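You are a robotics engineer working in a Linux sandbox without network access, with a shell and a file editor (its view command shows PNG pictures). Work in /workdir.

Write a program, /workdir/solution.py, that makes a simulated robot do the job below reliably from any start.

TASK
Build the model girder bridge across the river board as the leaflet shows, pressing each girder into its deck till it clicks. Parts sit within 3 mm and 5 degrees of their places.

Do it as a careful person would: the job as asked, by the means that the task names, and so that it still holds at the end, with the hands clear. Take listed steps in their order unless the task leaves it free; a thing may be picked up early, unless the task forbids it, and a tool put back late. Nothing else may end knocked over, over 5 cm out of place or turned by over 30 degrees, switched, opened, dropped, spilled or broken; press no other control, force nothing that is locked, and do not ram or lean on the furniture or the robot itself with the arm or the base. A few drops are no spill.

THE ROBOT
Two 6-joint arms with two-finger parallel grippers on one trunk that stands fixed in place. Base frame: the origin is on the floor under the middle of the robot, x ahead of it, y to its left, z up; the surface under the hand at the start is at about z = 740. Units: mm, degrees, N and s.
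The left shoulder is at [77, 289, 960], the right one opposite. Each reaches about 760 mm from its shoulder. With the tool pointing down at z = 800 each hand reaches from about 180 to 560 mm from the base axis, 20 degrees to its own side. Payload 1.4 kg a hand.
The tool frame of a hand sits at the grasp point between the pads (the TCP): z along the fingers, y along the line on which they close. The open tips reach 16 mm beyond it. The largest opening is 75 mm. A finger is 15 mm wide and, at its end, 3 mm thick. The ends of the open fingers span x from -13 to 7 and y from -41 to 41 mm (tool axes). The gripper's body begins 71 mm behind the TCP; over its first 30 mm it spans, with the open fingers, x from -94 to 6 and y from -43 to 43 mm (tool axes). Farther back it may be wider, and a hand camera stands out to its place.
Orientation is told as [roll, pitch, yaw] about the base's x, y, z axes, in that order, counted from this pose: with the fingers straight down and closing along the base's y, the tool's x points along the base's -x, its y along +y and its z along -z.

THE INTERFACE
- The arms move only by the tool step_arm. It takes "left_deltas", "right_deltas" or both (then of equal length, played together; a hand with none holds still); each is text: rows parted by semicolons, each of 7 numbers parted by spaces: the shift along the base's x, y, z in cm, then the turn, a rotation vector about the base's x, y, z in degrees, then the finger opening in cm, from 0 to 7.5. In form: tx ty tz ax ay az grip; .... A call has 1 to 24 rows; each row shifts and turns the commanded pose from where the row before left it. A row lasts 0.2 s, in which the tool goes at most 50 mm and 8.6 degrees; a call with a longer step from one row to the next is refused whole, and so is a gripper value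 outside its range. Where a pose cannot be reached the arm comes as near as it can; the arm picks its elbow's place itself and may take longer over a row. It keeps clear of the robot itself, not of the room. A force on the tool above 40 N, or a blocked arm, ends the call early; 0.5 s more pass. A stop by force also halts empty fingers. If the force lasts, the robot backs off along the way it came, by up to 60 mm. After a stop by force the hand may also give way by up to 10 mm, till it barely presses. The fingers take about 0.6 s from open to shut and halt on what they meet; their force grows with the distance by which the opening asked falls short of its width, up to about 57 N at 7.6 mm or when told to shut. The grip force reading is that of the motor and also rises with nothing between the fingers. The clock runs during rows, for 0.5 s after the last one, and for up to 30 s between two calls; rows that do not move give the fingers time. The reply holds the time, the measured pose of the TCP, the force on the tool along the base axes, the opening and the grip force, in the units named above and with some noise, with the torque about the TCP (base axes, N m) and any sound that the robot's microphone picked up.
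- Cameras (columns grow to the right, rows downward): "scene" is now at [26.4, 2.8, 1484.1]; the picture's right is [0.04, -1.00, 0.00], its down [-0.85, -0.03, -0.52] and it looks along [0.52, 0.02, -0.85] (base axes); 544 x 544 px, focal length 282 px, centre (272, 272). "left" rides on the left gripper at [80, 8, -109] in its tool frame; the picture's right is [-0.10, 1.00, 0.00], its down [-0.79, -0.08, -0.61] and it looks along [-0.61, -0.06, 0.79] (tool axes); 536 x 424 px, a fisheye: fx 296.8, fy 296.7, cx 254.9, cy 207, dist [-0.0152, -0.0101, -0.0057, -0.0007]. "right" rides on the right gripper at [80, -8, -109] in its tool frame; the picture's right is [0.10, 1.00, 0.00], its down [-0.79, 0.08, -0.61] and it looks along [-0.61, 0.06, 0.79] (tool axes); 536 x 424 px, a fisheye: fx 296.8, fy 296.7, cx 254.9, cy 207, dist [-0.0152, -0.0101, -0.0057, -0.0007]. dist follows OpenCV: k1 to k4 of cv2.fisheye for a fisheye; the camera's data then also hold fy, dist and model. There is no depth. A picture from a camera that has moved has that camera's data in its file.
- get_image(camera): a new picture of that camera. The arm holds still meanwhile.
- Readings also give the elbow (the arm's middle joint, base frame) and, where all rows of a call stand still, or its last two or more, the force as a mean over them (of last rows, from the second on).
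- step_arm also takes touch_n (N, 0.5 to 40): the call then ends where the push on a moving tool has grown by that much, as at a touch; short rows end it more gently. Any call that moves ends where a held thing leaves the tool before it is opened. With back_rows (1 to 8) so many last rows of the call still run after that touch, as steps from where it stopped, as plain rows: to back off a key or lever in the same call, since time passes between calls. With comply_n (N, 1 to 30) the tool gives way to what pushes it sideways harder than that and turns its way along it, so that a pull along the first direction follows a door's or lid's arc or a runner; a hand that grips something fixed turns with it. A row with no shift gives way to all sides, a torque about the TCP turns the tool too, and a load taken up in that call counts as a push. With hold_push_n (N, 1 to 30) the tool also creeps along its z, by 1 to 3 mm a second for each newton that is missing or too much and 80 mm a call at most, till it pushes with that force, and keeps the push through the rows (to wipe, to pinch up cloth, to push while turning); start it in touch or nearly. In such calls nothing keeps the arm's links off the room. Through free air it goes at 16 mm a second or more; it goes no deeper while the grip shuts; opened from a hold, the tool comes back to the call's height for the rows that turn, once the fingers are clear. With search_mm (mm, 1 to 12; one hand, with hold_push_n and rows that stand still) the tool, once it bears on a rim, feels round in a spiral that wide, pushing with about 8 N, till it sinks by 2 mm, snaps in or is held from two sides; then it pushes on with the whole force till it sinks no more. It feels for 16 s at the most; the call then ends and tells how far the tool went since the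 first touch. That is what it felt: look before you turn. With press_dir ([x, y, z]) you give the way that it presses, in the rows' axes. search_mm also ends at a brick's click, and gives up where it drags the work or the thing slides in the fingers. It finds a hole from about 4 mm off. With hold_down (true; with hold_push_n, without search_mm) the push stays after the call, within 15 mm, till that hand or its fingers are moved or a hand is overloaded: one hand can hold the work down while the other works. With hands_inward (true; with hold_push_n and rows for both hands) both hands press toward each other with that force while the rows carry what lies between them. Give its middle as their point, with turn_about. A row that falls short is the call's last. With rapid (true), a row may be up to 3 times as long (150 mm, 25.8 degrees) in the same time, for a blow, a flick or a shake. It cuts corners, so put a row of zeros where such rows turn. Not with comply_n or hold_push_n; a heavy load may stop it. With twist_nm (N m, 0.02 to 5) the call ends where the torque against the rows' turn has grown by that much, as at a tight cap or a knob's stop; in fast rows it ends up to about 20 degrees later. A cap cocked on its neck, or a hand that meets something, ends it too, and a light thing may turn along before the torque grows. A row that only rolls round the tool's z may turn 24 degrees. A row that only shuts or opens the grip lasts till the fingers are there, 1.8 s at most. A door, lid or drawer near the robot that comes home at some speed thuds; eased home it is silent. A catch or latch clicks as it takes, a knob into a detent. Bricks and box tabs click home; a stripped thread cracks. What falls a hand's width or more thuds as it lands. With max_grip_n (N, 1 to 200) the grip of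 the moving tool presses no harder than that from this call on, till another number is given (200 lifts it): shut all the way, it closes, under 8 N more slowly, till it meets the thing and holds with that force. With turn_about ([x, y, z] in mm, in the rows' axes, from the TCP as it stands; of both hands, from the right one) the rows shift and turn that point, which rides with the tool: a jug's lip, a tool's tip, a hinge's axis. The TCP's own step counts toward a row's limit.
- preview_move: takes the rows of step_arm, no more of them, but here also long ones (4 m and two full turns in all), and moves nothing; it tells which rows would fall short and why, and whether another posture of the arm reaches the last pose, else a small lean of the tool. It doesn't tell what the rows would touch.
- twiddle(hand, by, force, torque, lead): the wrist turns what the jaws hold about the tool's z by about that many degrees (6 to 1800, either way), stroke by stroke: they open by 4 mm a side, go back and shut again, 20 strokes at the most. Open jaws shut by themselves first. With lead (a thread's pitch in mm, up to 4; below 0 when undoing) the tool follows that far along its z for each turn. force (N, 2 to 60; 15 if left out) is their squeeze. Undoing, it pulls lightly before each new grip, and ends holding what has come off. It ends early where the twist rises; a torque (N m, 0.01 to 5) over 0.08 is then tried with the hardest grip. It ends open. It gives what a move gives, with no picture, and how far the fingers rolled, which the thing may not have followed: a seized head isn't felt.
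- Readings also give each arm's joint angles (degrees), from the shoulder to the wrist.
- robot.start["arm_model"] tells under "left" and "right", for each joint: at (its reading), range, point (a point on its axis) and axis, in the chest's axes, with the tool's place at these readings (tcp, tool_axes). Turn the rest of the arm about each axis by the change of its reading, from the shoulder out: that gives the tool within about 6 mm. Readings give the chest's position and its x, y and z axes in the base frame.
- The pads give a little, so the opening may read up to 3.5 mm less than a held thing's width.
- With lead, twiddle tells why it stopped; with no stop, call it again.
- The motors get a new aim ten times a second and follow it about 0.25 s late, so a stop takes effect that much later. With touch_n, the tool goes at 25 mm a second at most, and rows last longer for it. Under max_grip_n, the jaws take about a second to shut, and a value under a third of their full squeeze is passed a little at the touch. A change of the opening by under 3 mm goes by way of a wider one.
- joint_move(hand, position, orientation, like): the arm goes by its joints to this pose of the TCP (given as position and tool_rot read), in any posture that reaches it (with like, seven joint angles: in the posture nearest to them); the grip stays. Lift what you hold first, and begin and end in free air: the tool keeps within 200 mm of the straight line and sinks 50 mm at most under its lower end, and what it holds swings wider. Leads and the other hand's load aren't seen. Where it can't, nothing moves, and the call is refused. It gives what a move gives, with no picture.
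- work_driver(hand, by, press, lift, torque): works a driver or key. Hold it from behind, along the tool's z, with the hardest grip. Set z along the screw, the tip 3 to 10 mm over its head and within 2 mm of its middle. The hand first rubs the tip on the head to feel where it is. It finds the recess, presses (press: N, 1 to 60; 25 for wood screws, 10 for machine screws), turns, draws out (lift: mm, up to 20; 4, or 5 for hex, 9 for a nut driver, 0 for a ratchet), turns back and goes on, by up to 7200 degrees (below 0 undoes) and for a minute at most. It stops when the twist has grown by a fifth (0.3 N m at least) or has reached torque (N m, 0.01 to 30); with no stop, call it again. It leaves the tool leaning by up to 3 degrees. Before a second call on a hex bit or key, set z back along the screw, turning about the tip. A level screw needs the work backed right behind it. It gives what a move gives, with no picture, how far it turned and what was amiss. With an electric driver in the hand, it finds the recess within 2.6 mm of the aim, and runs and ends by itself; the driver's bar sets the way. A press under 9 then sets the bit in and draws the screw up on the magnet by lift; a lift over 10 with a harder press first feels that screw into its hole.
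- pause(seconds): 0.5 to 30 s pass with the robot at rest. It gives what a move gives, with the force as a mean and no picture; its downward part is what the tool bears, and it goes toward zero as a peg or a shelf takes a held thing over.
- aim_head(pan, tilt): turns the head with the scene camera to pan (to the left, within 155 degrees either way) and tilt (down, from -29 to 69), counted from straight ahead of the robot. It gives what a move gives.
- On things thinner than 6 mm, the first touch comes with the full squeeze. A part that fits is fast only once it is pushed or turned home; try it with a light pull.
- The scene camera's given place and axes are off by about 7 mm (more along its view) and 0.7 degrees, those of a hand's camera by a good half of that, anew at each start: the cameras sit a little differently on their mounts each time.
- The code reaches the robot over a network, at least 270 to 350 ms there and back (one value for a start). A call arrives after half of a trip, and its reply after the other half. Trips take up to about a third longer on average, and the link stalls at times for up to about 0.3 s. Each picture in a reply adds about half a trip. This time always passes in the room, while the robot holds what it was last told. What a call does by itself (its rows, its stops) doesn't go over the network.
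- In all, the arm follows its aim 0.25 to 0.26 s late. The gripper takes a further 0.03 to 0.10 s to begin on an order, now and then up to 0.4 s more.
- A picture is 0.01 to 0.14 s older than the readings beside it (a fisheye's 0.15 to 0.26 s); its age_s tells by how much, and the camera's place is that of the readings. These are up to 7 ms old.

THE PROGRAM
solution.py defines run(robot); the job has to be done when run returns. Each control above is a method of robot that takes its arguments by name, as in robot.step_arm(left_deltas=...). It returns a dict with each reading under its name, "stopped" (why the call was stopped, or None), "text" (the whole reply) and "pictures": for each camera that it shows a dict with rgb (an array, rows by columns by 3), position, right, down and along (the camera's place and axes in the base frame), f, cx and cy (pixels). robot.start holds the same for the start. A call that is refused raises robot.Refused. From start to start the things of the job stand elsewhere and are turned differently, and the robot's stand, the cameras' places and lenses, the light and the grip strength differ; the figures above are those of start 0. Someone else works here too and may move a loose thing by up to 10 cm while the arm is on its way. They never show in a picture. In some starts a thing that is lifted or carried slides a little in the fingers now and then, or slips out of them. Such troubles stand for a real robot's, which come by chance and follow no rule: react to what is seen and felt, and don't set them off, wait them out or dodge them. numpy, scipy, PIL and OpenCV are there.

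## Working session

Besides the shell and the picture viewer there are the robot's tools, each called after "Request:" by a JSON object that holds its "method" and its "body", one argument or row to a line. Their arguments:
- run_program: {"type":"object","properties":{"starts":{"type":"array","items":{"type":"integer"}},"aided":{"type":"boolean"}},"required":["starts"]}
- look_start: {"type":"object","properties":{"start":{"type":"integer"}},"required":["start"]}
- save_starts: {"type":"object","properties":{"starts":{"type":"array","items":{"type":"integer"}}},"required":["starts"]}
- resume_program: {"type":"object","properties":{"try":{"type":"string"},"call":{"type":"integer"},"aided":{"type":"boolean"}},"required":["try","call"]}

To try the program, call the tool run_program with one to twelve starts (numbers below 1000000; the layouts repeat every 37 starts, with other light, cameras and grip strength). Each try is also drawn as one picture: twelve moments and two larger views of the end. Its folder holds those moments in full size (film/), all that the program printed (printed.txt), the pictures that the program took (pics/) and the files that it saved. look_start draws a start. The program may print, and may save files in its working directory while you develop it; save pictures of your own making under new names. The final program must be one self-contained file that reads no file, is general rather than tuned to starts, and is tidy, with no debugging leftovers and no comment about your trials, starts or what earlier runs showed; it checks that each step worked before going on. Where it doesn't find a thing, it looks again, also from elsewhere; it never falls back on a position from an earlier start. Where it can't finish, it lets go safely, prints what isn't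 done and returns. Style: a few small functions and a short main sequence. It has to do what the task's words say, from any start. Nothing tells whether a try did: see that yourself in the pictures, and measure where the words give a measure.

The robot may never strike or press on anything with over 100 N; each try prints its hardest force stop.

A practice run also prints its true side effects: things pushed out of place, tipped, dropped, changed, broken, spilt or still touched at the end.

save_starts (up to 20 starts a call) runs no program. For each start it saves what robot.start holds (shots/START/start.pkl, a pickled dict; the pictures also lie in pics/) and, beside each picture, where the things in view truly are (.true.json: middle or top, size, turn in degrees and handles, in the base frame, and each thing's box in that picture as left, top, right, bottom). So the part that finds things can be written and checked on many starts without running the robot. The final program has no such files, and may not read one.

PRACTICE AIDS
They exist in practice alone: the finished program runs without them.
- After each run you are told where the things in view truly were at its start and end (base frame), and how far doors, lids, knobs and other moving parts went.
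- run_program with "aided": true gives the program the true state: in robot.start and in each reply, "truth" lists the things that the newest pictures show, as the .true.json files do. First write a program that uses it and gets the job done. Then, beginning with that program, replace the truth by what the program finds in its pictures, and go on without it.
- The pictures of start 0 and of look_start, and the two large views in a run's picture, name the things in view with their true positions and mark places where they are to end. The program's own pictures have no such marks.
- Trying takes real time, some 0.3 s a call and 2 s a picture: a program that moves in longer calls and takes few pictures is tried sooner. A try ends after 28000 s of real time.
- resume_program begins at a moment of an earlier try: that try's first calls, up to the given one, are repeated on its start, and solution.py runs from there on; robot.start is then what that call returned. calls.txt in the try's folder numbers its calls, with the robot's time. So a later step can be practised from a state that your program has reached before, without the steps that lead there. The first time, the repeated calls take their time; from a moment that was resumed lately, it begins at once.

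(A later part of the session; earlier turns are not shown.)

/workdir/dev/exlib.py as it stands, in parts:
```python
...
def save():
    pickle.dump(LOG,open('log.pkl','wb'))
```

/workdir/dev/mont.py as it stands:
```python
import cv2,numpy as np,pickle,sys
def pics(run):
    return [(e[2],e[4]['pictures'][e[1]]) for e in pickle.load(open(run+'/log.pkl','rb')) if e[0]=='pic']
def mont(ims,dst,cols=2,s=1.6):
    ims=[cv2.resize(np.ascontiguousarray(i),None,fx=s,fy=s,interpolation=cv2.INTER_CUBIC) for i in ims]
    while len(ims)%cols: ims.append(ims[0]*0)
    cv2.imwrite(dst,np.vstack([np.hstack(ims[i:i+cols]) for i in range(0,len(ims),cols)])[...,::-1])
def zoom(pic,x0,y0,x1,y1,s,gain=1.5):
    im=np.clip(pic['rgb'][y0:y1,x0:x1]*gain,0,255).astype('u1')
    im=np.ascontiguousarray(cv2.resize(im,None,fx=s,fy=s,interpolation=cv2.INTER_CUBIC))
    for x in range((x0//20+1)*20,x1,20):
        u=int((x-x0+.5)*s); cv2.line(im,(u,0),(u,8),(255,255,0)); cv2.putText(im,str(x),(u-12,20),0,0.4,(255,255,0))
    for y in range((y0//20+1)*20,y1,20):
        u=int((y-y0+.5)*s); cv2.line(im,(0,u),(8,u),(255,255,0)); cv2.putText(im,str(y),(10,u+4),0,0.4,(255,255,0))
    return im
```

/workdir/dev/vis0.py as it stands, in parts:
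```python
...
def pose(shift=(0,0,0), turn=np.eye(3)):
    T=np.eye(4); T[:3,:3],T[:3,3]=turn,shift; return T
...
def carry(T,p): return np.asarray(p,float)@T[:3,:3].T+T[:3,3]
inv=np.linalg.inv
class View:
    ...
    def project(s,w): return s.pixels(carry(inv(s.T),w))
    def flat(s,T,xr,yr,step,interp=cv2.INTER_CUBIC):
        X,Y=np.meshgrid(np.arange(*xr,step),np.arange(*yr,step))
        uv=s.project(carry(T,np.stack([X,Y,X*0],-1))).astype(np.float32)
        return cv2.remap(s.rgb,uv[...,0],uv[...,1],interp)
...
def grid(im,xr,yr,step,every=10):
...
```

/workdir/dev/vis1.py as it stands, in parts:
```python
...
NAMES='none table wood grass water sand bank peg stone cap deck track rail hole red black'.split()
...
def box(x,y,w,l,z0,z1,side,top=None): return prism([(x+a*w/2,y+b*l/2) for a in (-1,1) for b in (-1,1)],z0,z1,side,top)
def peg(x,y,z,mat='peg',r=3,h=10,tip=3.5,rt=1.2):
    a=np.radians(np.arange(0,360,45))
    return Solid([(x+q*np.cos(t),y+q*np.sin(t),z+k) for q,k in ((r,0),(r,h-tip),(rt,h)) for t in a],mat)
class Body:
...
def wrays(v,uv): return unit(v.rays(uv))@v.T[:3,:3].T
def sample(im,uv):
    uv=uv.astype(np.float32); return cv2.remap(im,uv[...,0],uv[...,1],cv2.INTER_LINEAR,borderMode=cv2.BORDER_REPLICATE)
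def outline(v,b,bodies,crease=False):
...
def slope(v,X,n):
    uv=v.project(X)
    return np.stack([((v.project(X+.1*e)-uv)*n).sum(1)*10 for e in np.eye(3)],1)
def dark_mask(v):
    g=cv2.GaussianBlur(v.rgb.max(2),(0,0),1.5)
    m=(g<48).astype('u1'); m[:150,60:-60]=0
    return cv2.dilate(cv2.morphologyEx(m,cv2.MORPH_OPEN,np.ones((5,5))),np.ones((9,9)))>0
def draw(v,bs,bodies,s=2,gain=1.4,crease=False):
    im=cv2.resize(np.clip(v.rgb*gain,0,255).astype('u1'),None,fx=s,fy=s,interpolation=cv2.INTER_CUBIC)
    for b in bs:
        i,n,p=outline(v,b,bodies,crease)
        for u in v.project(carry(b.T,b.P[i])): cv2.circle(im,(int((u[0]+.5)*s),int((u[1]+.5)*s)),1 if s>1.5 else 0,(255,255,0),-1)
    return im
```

View /workdir/v/a.png

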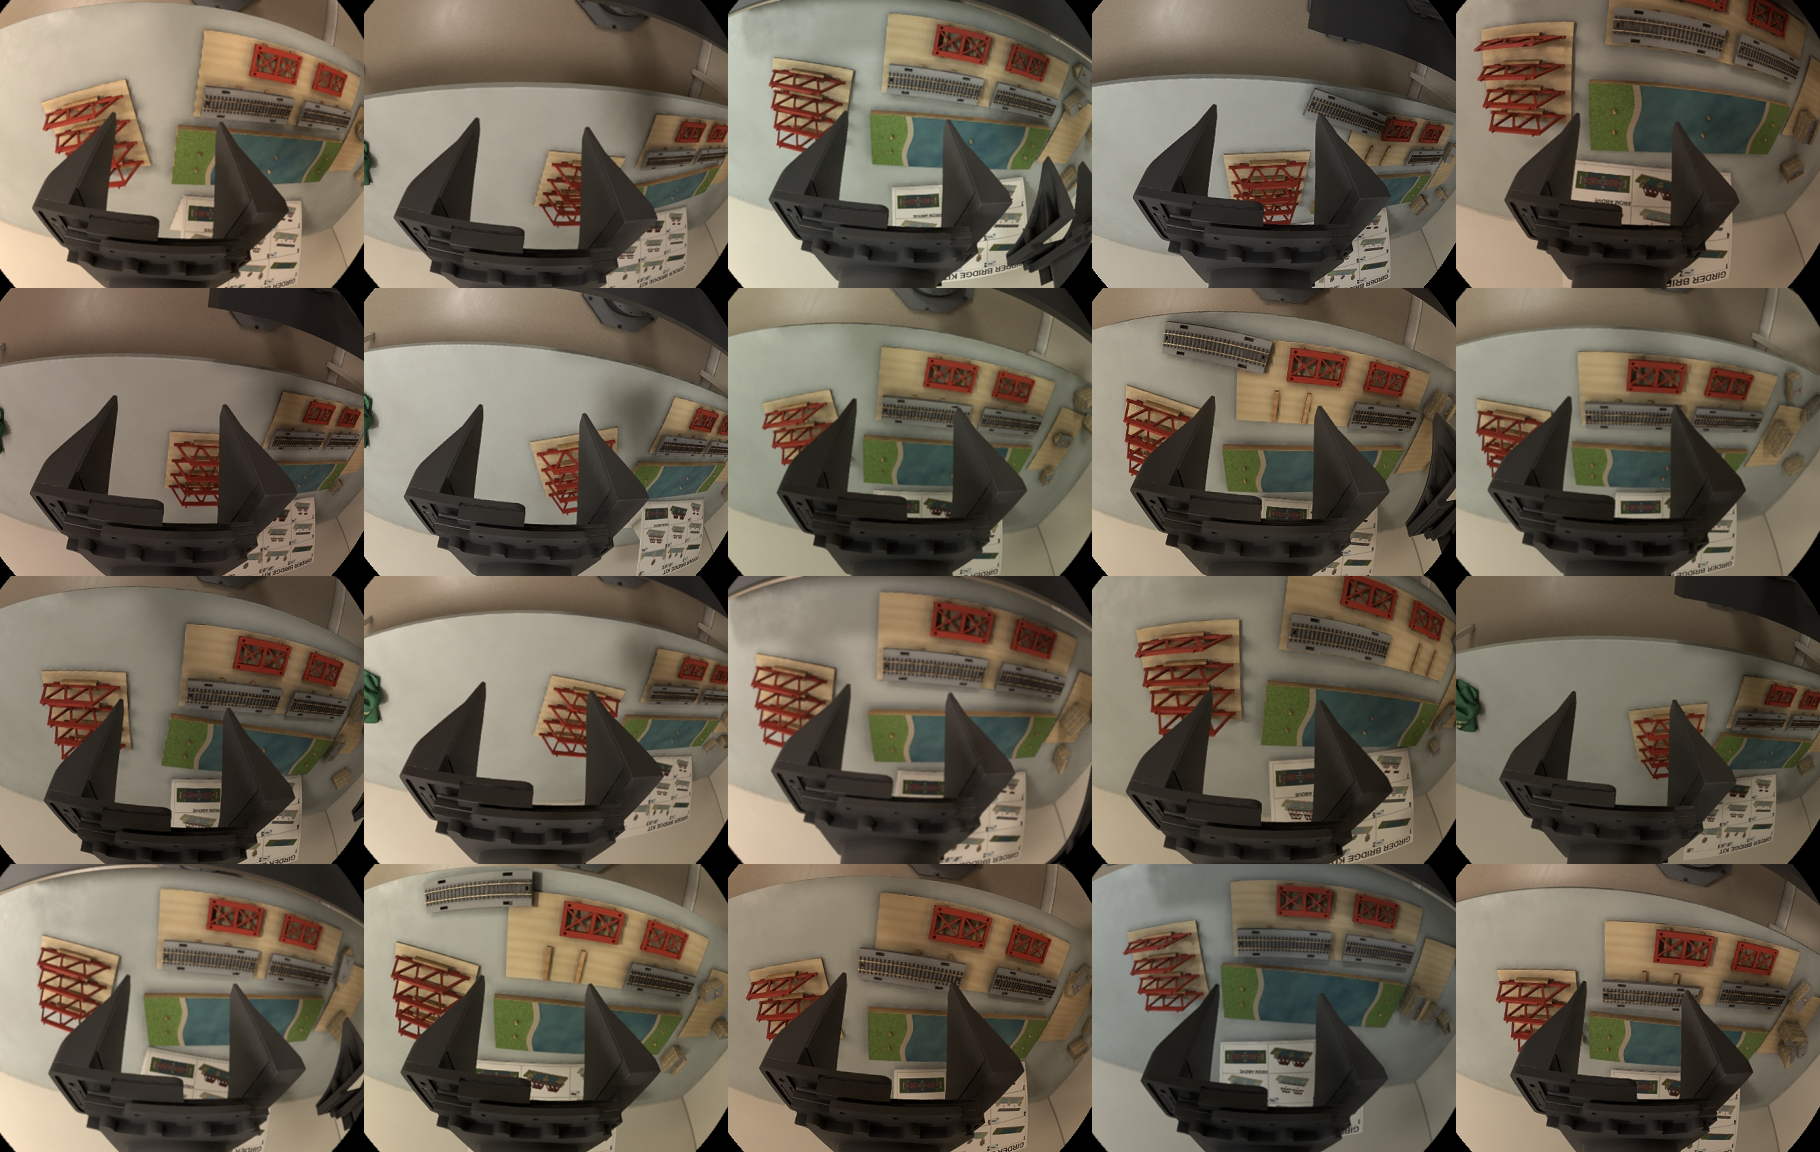

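```bash
cd /workdir/dev; cat >> vis1.py <<'EOF'
from scipy.ndimage import gaussian_filter1d, uniform_filter1d
#            a     b    l    sa  sb  sl
COL=dict(none=(0,0,0,9,9,9),table=(0,0,0,.03,.04,.4),wood=(.16,-.27,0,.05,.09,.4),grass=(-.2,-.58,-.5,.07,.14,.4),water=(-.33,.08,-.7,.12,.08,.5),
 sand=(.11,-.13,-.15,.04,.07,.3),bank=(.25,-.35,-.5,.07,.1,.5),peg=(.3,-.36,-.4,.08,.12,.5),stone=(.16,-.28,-.3,.05,.09,.5),cap=(.02,.015,-.25,.03,.04,.3),
 deck=(.02,.03,-.3,.03,.04,.4),track=(.06,0,-.9,.08,.08,.5),rail=(.13,-.2,0,.07,.12,.4),hole=(.1,-.05,-1.3,.3,.2,.6),red=(.95,-.17,-.6,.22,.1,.5),black=(.06,0,-1.4,.1,.1,.5))
CT=np.array([COL[n] for n in NAMES])
def logcol(rgb):
    L=np.log(rgb+3); return np.stack([L[...,0]-L[...,1],L[...,2]-L[...,1],np.log(rgb.mean(-1)+3)],-1)
def white(v):
    h,w=v.rgb.shape[:2]; uv=np.stack(np.meshgrid(np.arange(0,w,4),np.arange(0,h,4)),-1).reshape(-1,2)
    d=wrays(v,uv); p=v.T[:3,3]+d*((740-v.T[2,3])/np.minimum(d[:,2],-1e-3))[:,None]
    c=logcol(cv2.blur(v.rgb,(3,3))[uv[:,1],uv[:,0]])
    c=c[(p[:,0]>250)&(p[:,0]<800)&(np.abs(p[:,1])<700)&(c[:,2]>4.2)&(c[:,2]<5.5)]
    return c
def prep(v,wb=(-.03,-.07,4.8)):
    v.col=logcol(cv2.GaussianBlur(v.rgb,(0,0),.7))-np.float32(wb); v.soft=cv2.GaussianBlur(v.rgb,(0,0),.6); v.mask=dark_mask(v); return v
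def like(col,m):
    t=CT[m]; return (1+(((col-t[...,:3])/t[...,3:])**2).sum(-1)/6)**-2.5
def profiles(v,uv,n,paint,R):
    t=np.arange(-R-3,R+3.01,.5); tan=n@[[0,1],[-1,0]]
    line=uv[:,None]+t[:,None]*n[:,None]
    rows=[sample(v.soft,line+k*tan[:,None]) for k in (-1.5,0,1.5)]
    mid=sum(rows)/3; lum=mid.mean(-1,keepdims=True)+12
    def energy(g): 
        g=g/lum; m=g.mean(-1,keepdims=True); return (m**2)[...,0]+4*((g-m)**2).sum(-1)
    gn=np.gradient(mid,.5,axis=1); e=energy(gn); et=energy((rows[2]-rows[0])/3)
    raw=(gn**2).sum(-1)+8*((gn-gn.mean(-1,keepdims=True))**2).sum(-1)
    col=sum(sample(v.col,line+k*tan[:,None]) for k in (-1,1))/2
    a=like(col,paint[:,:1]); b=like(col,paint[:,1:])
    side=lambda c,k: np.maximum(np.roll(c,3*k,1),np.roll(c,5*k,1))
    fit=side(a,1)*side(b,-1); fit=fit*fit/(fit+side(a,-1)*side(b,1)+1e-9)
    peak=(raw>np.roll(raw,1,1))&(raw>=np.roll(raw,-1,1))
    lo,hi=np.sqrt(np.roll(raw,1,1)),np.sqrt(np.roll(raw,-1,1))
    at=t+.25*(hi-lo)/np.maximum(2*np.sqrt(raw)-lo-hi,1e-6)*peak
    S=peak*e/(e+2*et+.02**2)*np.sqrt(fit)
    S=S*~v.mask[np.clip(line[...,1].round().astype(int),0,v.mask.shape[0]-1),np.clip(line[...,0].round().astype(int),0,v.mask.shape[1]-1)]
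    return at[:,6:-6],S[:,6:-6]
def nudge(T,x):
    return pose(T[:3,3]+x[:3],Rotation.from_rotvec(x[3:],degrees=True).as_matrix()@T[:3,:3])
def gap(A,B): return np.r_[A[:3,3]-B[:3,3],Rotation.from_matrix(A[:3,:3]@B[:3,:3].T).as_rotvec(degrees=True)]
def lever(g,X,c): return np.hstack([g,np.radians(np.cross(X-c,g))])
RNG=np.random.default_rng(0)
def fit(v,seen,free,covs,bodies=None,R=(30,8,3,2),crease=False,verbose=False):
    """free: list of things with .T (view or bodies); covs: their prior covariances"""
    from scipy.linalg import block_diag
    bodies=bodies or seen
    C=block_diag(*covs); P=inv(C); T0=[f.T.copy() for f in free]
    for stage,r in enumerate(R):
        J,U,N,PT,rec=[],[],[],[],[]
        for b in seen:
            i,n,p=outline(v,b,bodies,crease)
            if not len(i): continue
            X=carry(b.T,b.P[i]); g=slope(v,X,n)
            J.append(np.hstack([lever(g,X,f.T[:3,3])*(-1 if f is v else f is b) for f in free])); U.append(v.project(X)); N.append(n); PT.append(p); rec+=[(b,k) for k in i]
        J,U,N,PT=map(np.vstack,(J,U,N,PT))
        at,S=profiles(v,U,N,PT,r)
        x0=-np.concatenate([gap(f.T,t) for f,t in zip(free,T0)]); x=np.zeros(len(x0))
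        if r>6:
            mean,spread=(x0,C) if stage==0 else (x,post*9)
            sub=RNG.permutation(len(J))[:300]
            for blur in np.geomspace(r/5,1.2,6):
                xs=RNG.multivariate_normal(mean,spread,1500,method='cholesky'); xs[0]=mean
                Lg=np.log(.15+gaussian_filter1d(S[sub],2*blur,axis=1,mode='constant')*2*blur*2.5)
                k=np.clip(np.round(2*(xs@J[sub].T+r)).astype(int),0,S.shape[1]-1)
                sc=Lg[np.arange(len(sub)),k].sum(1)*.3-.5*(((xs-x0)@P)*(xs-x0)).sum(1)
                best=xs[np.argsort(-sc)[:40]]; mean=best[:10].mean(0); spread=np.cov(best.T)*1.2+spread*.05
            x=mean
        for sig in np.geomspace(min(r/2,3),max(.6,r/8),6):
            d=at-(J@x)[:,None]; w=S*np.exp(-.5*(d/sig)**2); tot=w.sum(1); y=(w*at).sum(1)/(tot+1e-12); conf=tot/(tot+.15)
            W=conf/(sig*sig*4); post=inv(P+J.T@(J*W[:,None])); x=post@(P@x0+J.T@(W*y))
        for k,f in enumerate(free): f.T=nudge(f.T,x[6*k:6*k+6])
        res=y-J@x
        if verbose: print(stage,len(J),conf.mean().round(2),np.sqrt((conf*res**2).sum()/conf.sum()).round(2),x)
    return dict(conf=conf,res=res,rec=rec,post=post,U=U+N*y[:,None],N=N,PT=PT,q=conf.mean(),rms=np.sqrt((conf*res**2).sum()/conf.sum()))
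def cov(*s): return np.diag(np.array(s,float)**2)
def camcov(v,mm,deg):
    c=v.T[:3,3]; arm=c-carry(v.T,[0,60,-60]); A=np.eye(6); A[:3,3:]=np.radians(np.cross(np.eye(3),arm)).T
    return A@cov(mm,mm,mm,deg,deg,deg)@A.T
EOF
cat > f1.py <<'EOF'
from vis1 import *
from mont import *
import time
P=pics('../runs/009_start18')
river=Body([box(0,0,150,300,-20,0,'bank','water'),box(0,190,150,80,-20,0,'bank','grass'),box(0,-190,150,80,-20,0,'bank','grass')]+[peg(x,y,0) for x in (-22,22) for y in (-187,0,187)],pose((488,-24,760)))
k=(np.abs(np.abs(river.P[:,1])-150)>1); river.P=river.P[k]; river.D=river.D[k]
ims=[];Ts={}
for i in [*range(17),*range(32,49)]:
    v=prep(View(P[i][1])); t=time.time()
    o=fit(v,[river],[v],[camcov(v,5,3)],R=(40,14,4,2))
    print(i,o['q'].round(2),o['rms'].round(2),gap(v.T,v.read),np.sqrt(np.diag(o['post'])),round(time.time()-t,2)); Ts[i]=v.T
    if i in (0,3,6,9,12,15,32,36,40): ims.append(draw(v,[river],[river],1.1))
mont(ims,'../v/a.png',3,1); pickle.dump(Ts,open('T9.pkl','wb'))
EOF
python f1.py
```

```text
0 0.69 0.31 [-10.1    5.67  -4.14  -1.74  -1.7   -2.2 ] [1.04 1.05 0.85 0.13 0.23 0.07] 0.12
1 0.69 0.33 [-8.37  4.43 -3.99 -1.72 -1.59 -2.28] [1.24 1.   1.57 0.18 0.45 0.15] 0.07
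2 0.62 0.36 [-8.04  2.63  0.14 -1.88 -0.56 -2.35] [0.98 0.3  1.25 0.11 0.34 0.06] 0.11
3 0.74 0.2 [-3.82  5.29 -3.6  -0.94 -1.37 -2.12] [1.45 1.89 1.13 0.3  0.41 0.29] 0.05
4 0.74 0.25 [-11.47   6.37   6.13  -0.02   0.58  -2.98] [0.66 0.88 1.24 0.1  0.18 0.15] 0.09
5 0.76 0.32 [-8.2   5.54 -5.95 -0.64 -1.67 -2.34] [0.2  0.53 0.51 0.06 0.12 0.06] 0.1
6 0.76 0.18 [-9.04  1.13 -2.44 -1.3  -0.73 -2.63] [0.45 0.65 0.98 0.1  0.23 0.09] 0.09
7 0.73 0.4 [-1.96 -8.4   2.37 -2.49  0.4  -1.96] [1.02 0.6  0.32 0.06 0.32 0.05] 0.08
8 0.76 0.31 [ 0.18  7.98 -0.91 -1.06  1.22 -1.46] [2.18 2.31 0.67 0.43 0.52 0.16] 0.04
9 0.68 0.39 [-1.35 -0.8  -0.13 -2.66  1.41 -1.03] [0.85 0.29 0.3  0.06 0.28 0.05] 0.1
10 0.77 0.32 [-1.41  9.8  -0.56 -1.17  1.3  -0.42] [3.5  1.71 1.11 0.38 0.79 0.13] 0.05
11 0.68 0.32 [ 1.06 -2.6   4.59 -1.87 -0.43 -2.05] [3.   0.66 0.57 0.16 0.7  0.06] 0.07
12 0.76 0.27 [-1.32  4.47 -1.58 -0.67 -0.65 -1.46] [2.04 1.97 0.56 0.38 0.47 0.15] 0.04
13 0.75 0.4 [-2.01 -7.52  4.99 -2.46 -0.47 -2.17] [1.52 1.18 0.45 0.09 0.39 0.05] 0.07
14 0.77 0.23 [-9.89  4.9  -4.44 -2.25 -1.73 -1.93] [0.72 1.1  1.   0.14 0.19 0.07] 0.11
15 0.76 0.23 [-10.01   5.96  -2.59  -2.39  -1.36  -1.95] [1.09 1.28 1.85 0.17 0.26 0.09] 0.11
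16 0.78 0.25 [-10.37   5.24  -4.68  -0.97  -1.58  -2.35] [0.79 1.49 1.28 0.16 0.19 0.1 ] 0.11
32 0.65 0.36 [-1.39 10.13 -8.37  2.18  0.47 -2.54] [1.42 1.21 1.21 0.15 0.33 0.1 ] 0.1
33 0.64 0.35 [ -0.37  10.5  -10.06   1.6    0.19  -2.53] [1.5  0.98 1.73 0.2  0.55 0.17] 0.06
34 0.74 0.2 [ 1.29 10.93 -4.79  1.93  3.08 -2.25] [1.59 1.94 1.18 0.34 0.45 0.33] 0.04
35 0.55 0.31 [ 6.16  4.15 -6.08  1.92  0.76 -2.49] [1.1  0.32 1.35 0.12 0.39 0.07] 0.09
36 0.72 0.25 [ 2.38  9.1   4.82  3.66  3.46 -1.55] [0.6  0.77 1.26 0.11 0.2  0.15] 0.08
37 0.76 0.29 [ 7.61 13.57 -8.21  3.76  1.13 -2.51] [0.29 0.55 0.55 0.06 0.14 0.08] 0.09
38 0.71 0.22 [ 7.86  6.71 -9.58  3.5  -0.44 -2.2 ] [0.48 0.65 0.95 0.1  0.25 0.09] 0.08
39 0.73 0.22 [-2.52 -3.03 -7.83  0.39  0.94 -2.48] [2.51 1.92 0.55 0.37 0.61 0.15] 0.04
40 0.66 0.36 [ 7.12  3.01 -4.67  1.23  0.45 -1.89] [0.96 0.82 0.34 0.06 0.32 0.05] 0.08
41 0.59 0.33 [-2.18  0.37 -5.33 -0.14  0.06 -2.22] [3.22 1.52 0.98 0.36 0.74 0.13] 0.05
42 0.62 0.31 [ 5.99  0.03 -4.05  0.59  0.17 -1.48] [0.93 0.93 0.37 0.06 0.33 0.06] 0.09
43 0.74 0.25 [-3.75  6.04 -7.36  0.35  2.14 -2.54] [1.97 1.93 0.53 0.38 0.46 0.16] 0.04
44 0.71 0.31 [ 1.64  0.34 -3.42  1.6  -0.53 -2.44] [2.96 0.54 0.51 0.14 0.7  0.06] 0.07
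45 0.69 0.33 [ 3.01  4.52 -3.32  1.94 -0.52 -2.58] [1.62 2.1  0.47 0.12 0.43 0.06] 0.07
46 0.72 0.22 [ 2.7   8.59 -6.08  1.74  1.12 -2.49] [0.9  1.24 1.33 0.15 0.25 0.08] 0.1
47 0.75 0.2 [-0.04  7.37 -5.77  1.29  1.17 -2.48] [1.32 1.2  2.07 0.16 0.32 0.09] 0.1
48 0.77 0.25 [ 1.86  7.26 -5.75  3.4   1.36 -2.34] [0.83 1.66 1.49 0.18 0.21 0.11] 0.11
```

View /workdir/v/a.png

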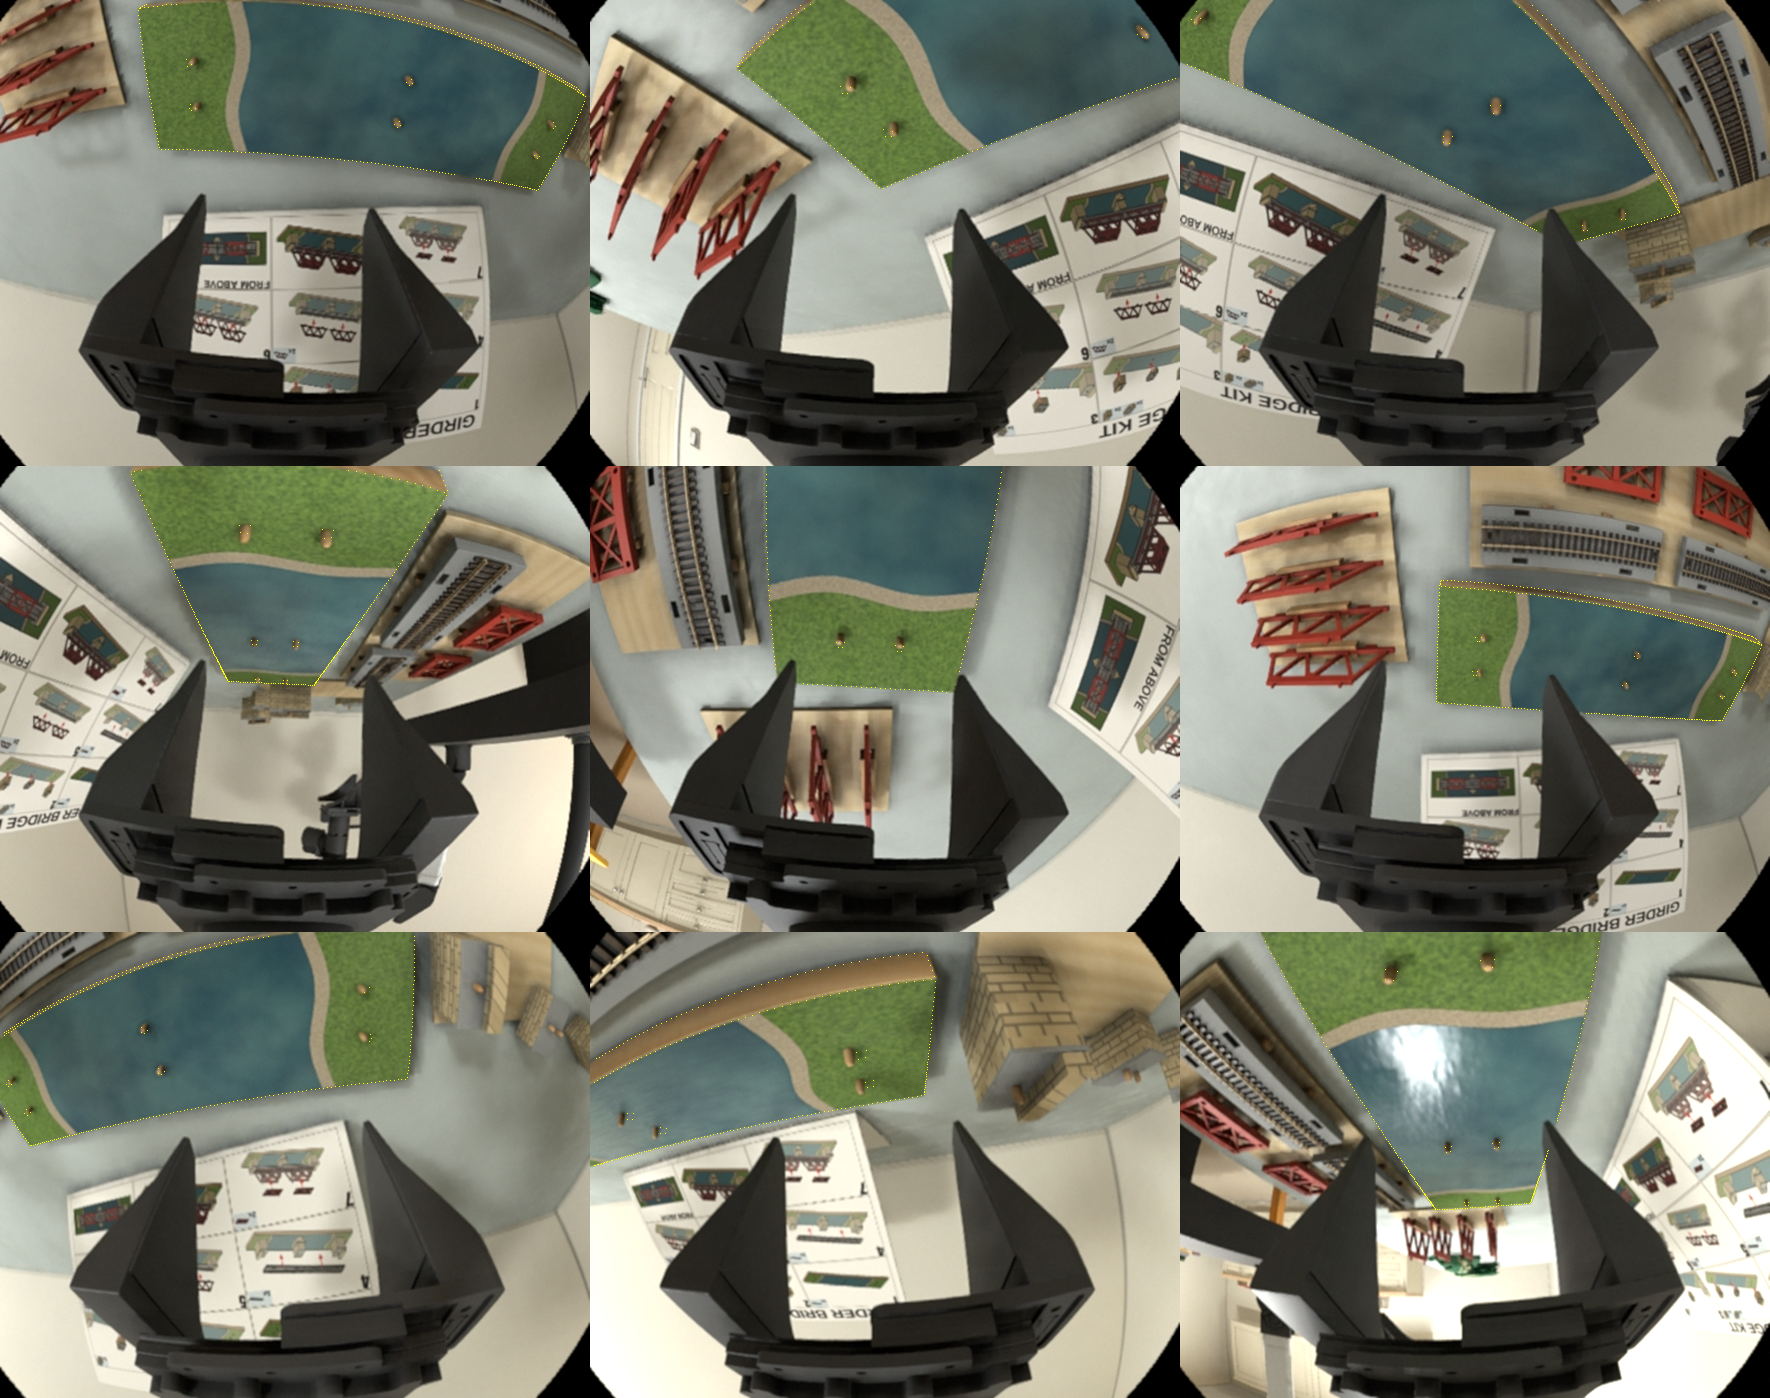

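```bash
cd /workdir/dev; cat > f3.py <<'EOF'
from vis1 import *
from mont import *
P=pics('../runs/009_start18'); Ts=pickle.load(open('T9.pkl','rb'))
T=pose((488,-24,760))@pose(turn=np.array([[0,1,0],[1,0,0],[0,0,1.]]))
ims=[]
for ids in ((0,1,14,16,5,32,33,46,48,37),):
    acc=0;W=0
    for i in ids:
        v=prep(View(P[i][1])); v.T=Ts[i]
        f=v.flat(T,(-240,240),(-85,85),.27)
        X,Y=np.meshgrid(np.arange(-240,240,.27),np.arange(-85,85,.27)); w3=carry(T,np.stack([X,Y,X*0],-1)); uv=v.project(w3)
        ok=(uv[...,0]>3)&(uv[...,0]<532)&(uv[...,1]>3)&(uv[...,1]<420)&(sample(v.mask.astype('f4'),uv)<.1)
        w=(ok*(200/np.linalg.norm(w3-v.T[:3,3],axis=-1))**8)[...,None]
        acc=acc+w*f;W=W+w
    im=acc/(W+1e-9); np.save('riv.npy',im)
    ims.append(grid(im*1.6,(-240,240),(-85,85),.27))
cv2.imwrite('../v/a.png',np.vstack(ims)[...,::-1])
c=logcol(im.astype('f4')); ys=np.arange(-240,240,.27); xs=np.arange(-85,85,.27)
from scipy.optimize import curve_fit
for sg in (-1,1):
  for name,ch in (('water',0),('grass',1)):
    pts=[]
    for r in range(45,len(xs)-45,6):
        prof=gaussian_filter1d(im[r-2:r+3].mean(0)[:,0],2); g=np.gradient(prof)*sg*(1 if name=='water' else -1)
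        g[(ys*sg<125)|(ys*sg>172)]=0; pts.append((xs[r],ys[g.argmax()]*sg))
    pts=np.array(pts); f=lambda x,a,b,k,p:a+b*np.sin(k*x+p)
    best=min((curve_fit(f,*pts.T,p0=(150,5,.04,p),maxfev=9999)[0] for p in (0,2,4)),key=lambda q:np.abs(f(pts[:,0],*q)-pts[:,1]).mean())
    print(sg,name,best,best[2]*100,np.std(f(pts[:,0],*best)-pts[:,1])); print(np.interp(np.linspace(-75,75,11),*pts.T))
EOF
python f3.py
```

```text
-1 water [140.32   4.88   0.05   0.02] 5.030537559108826 0.10093125707942584
[142.8  139.58 136.54 135.51 137.05 140.36 143.67 145.1  144.02 140.91 137.94]
-1 grass [152.57  -4.87  -0.05   6.27] -5.002096207547798 0.1342607899250625
[154.41 151.75 148.69 147.66 149.47 152.51 155.82 157.52 156.37 153.06 150.36]
1 water [141.    -5.33   0.05   0.04] 4.690941560058969 0.13567053253998113
[140.16 142.84 145.61 146.37 144.29 140.72 137.4  135.71 136.58 139.35 142.05]
1 grass [152.98   5.26   0.05   3.19] 4.728934385782501 0.14819700686420903
[151.77 154.97 157.44 158.13 156.25 152.59 149.28 147.72 149.   152.04 154.2 ]
```

View /workdir/v/a.png

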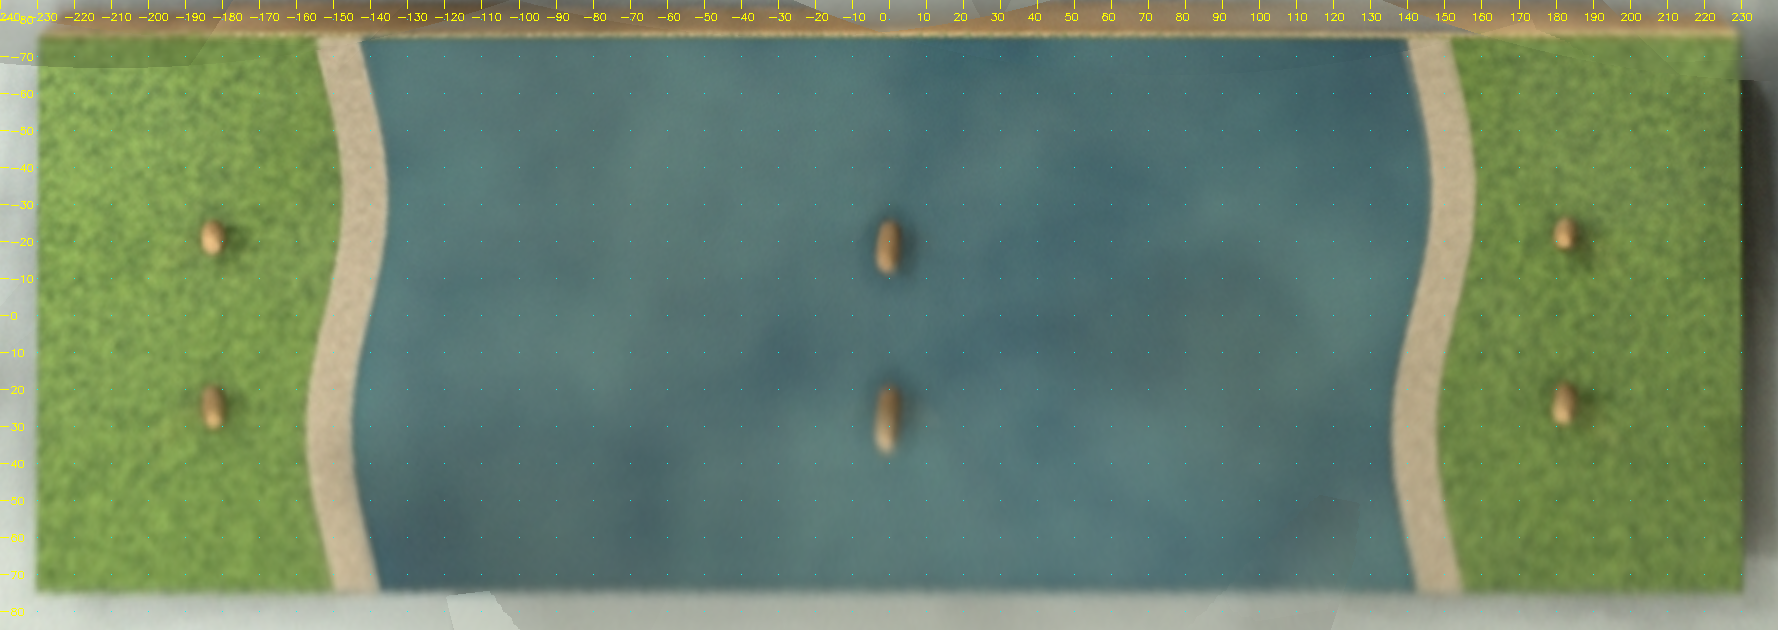

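```bash
cd /workdir/dev; cat > f4.py <<'EOF'
from mont import *
P=pics('../runs/009_start18'); Q=pics('../runs/005_start4')
def z(p,cx,cy,r=75): 
    cx=min(max(cx,r),536-r);cy=min(max(cy,r),424-r); return zoom(p[1],cx-r,cy-r,cx+r,cy+r,3,1.5)
ims=[z(P[36],395,95),z(P[50],250,90),z(P[51],255,85),z(P[52],245,105),z(P[53],255,110),z(P[54],250,90),z(P[55],255,85),z(P[56],255,100)]+[z(Q[i],255,100) for i in (35,36,37,38)]
mont(ims,'../v/a.png',4,1)
EOF
python f4.py
```

```text
(no output)
```

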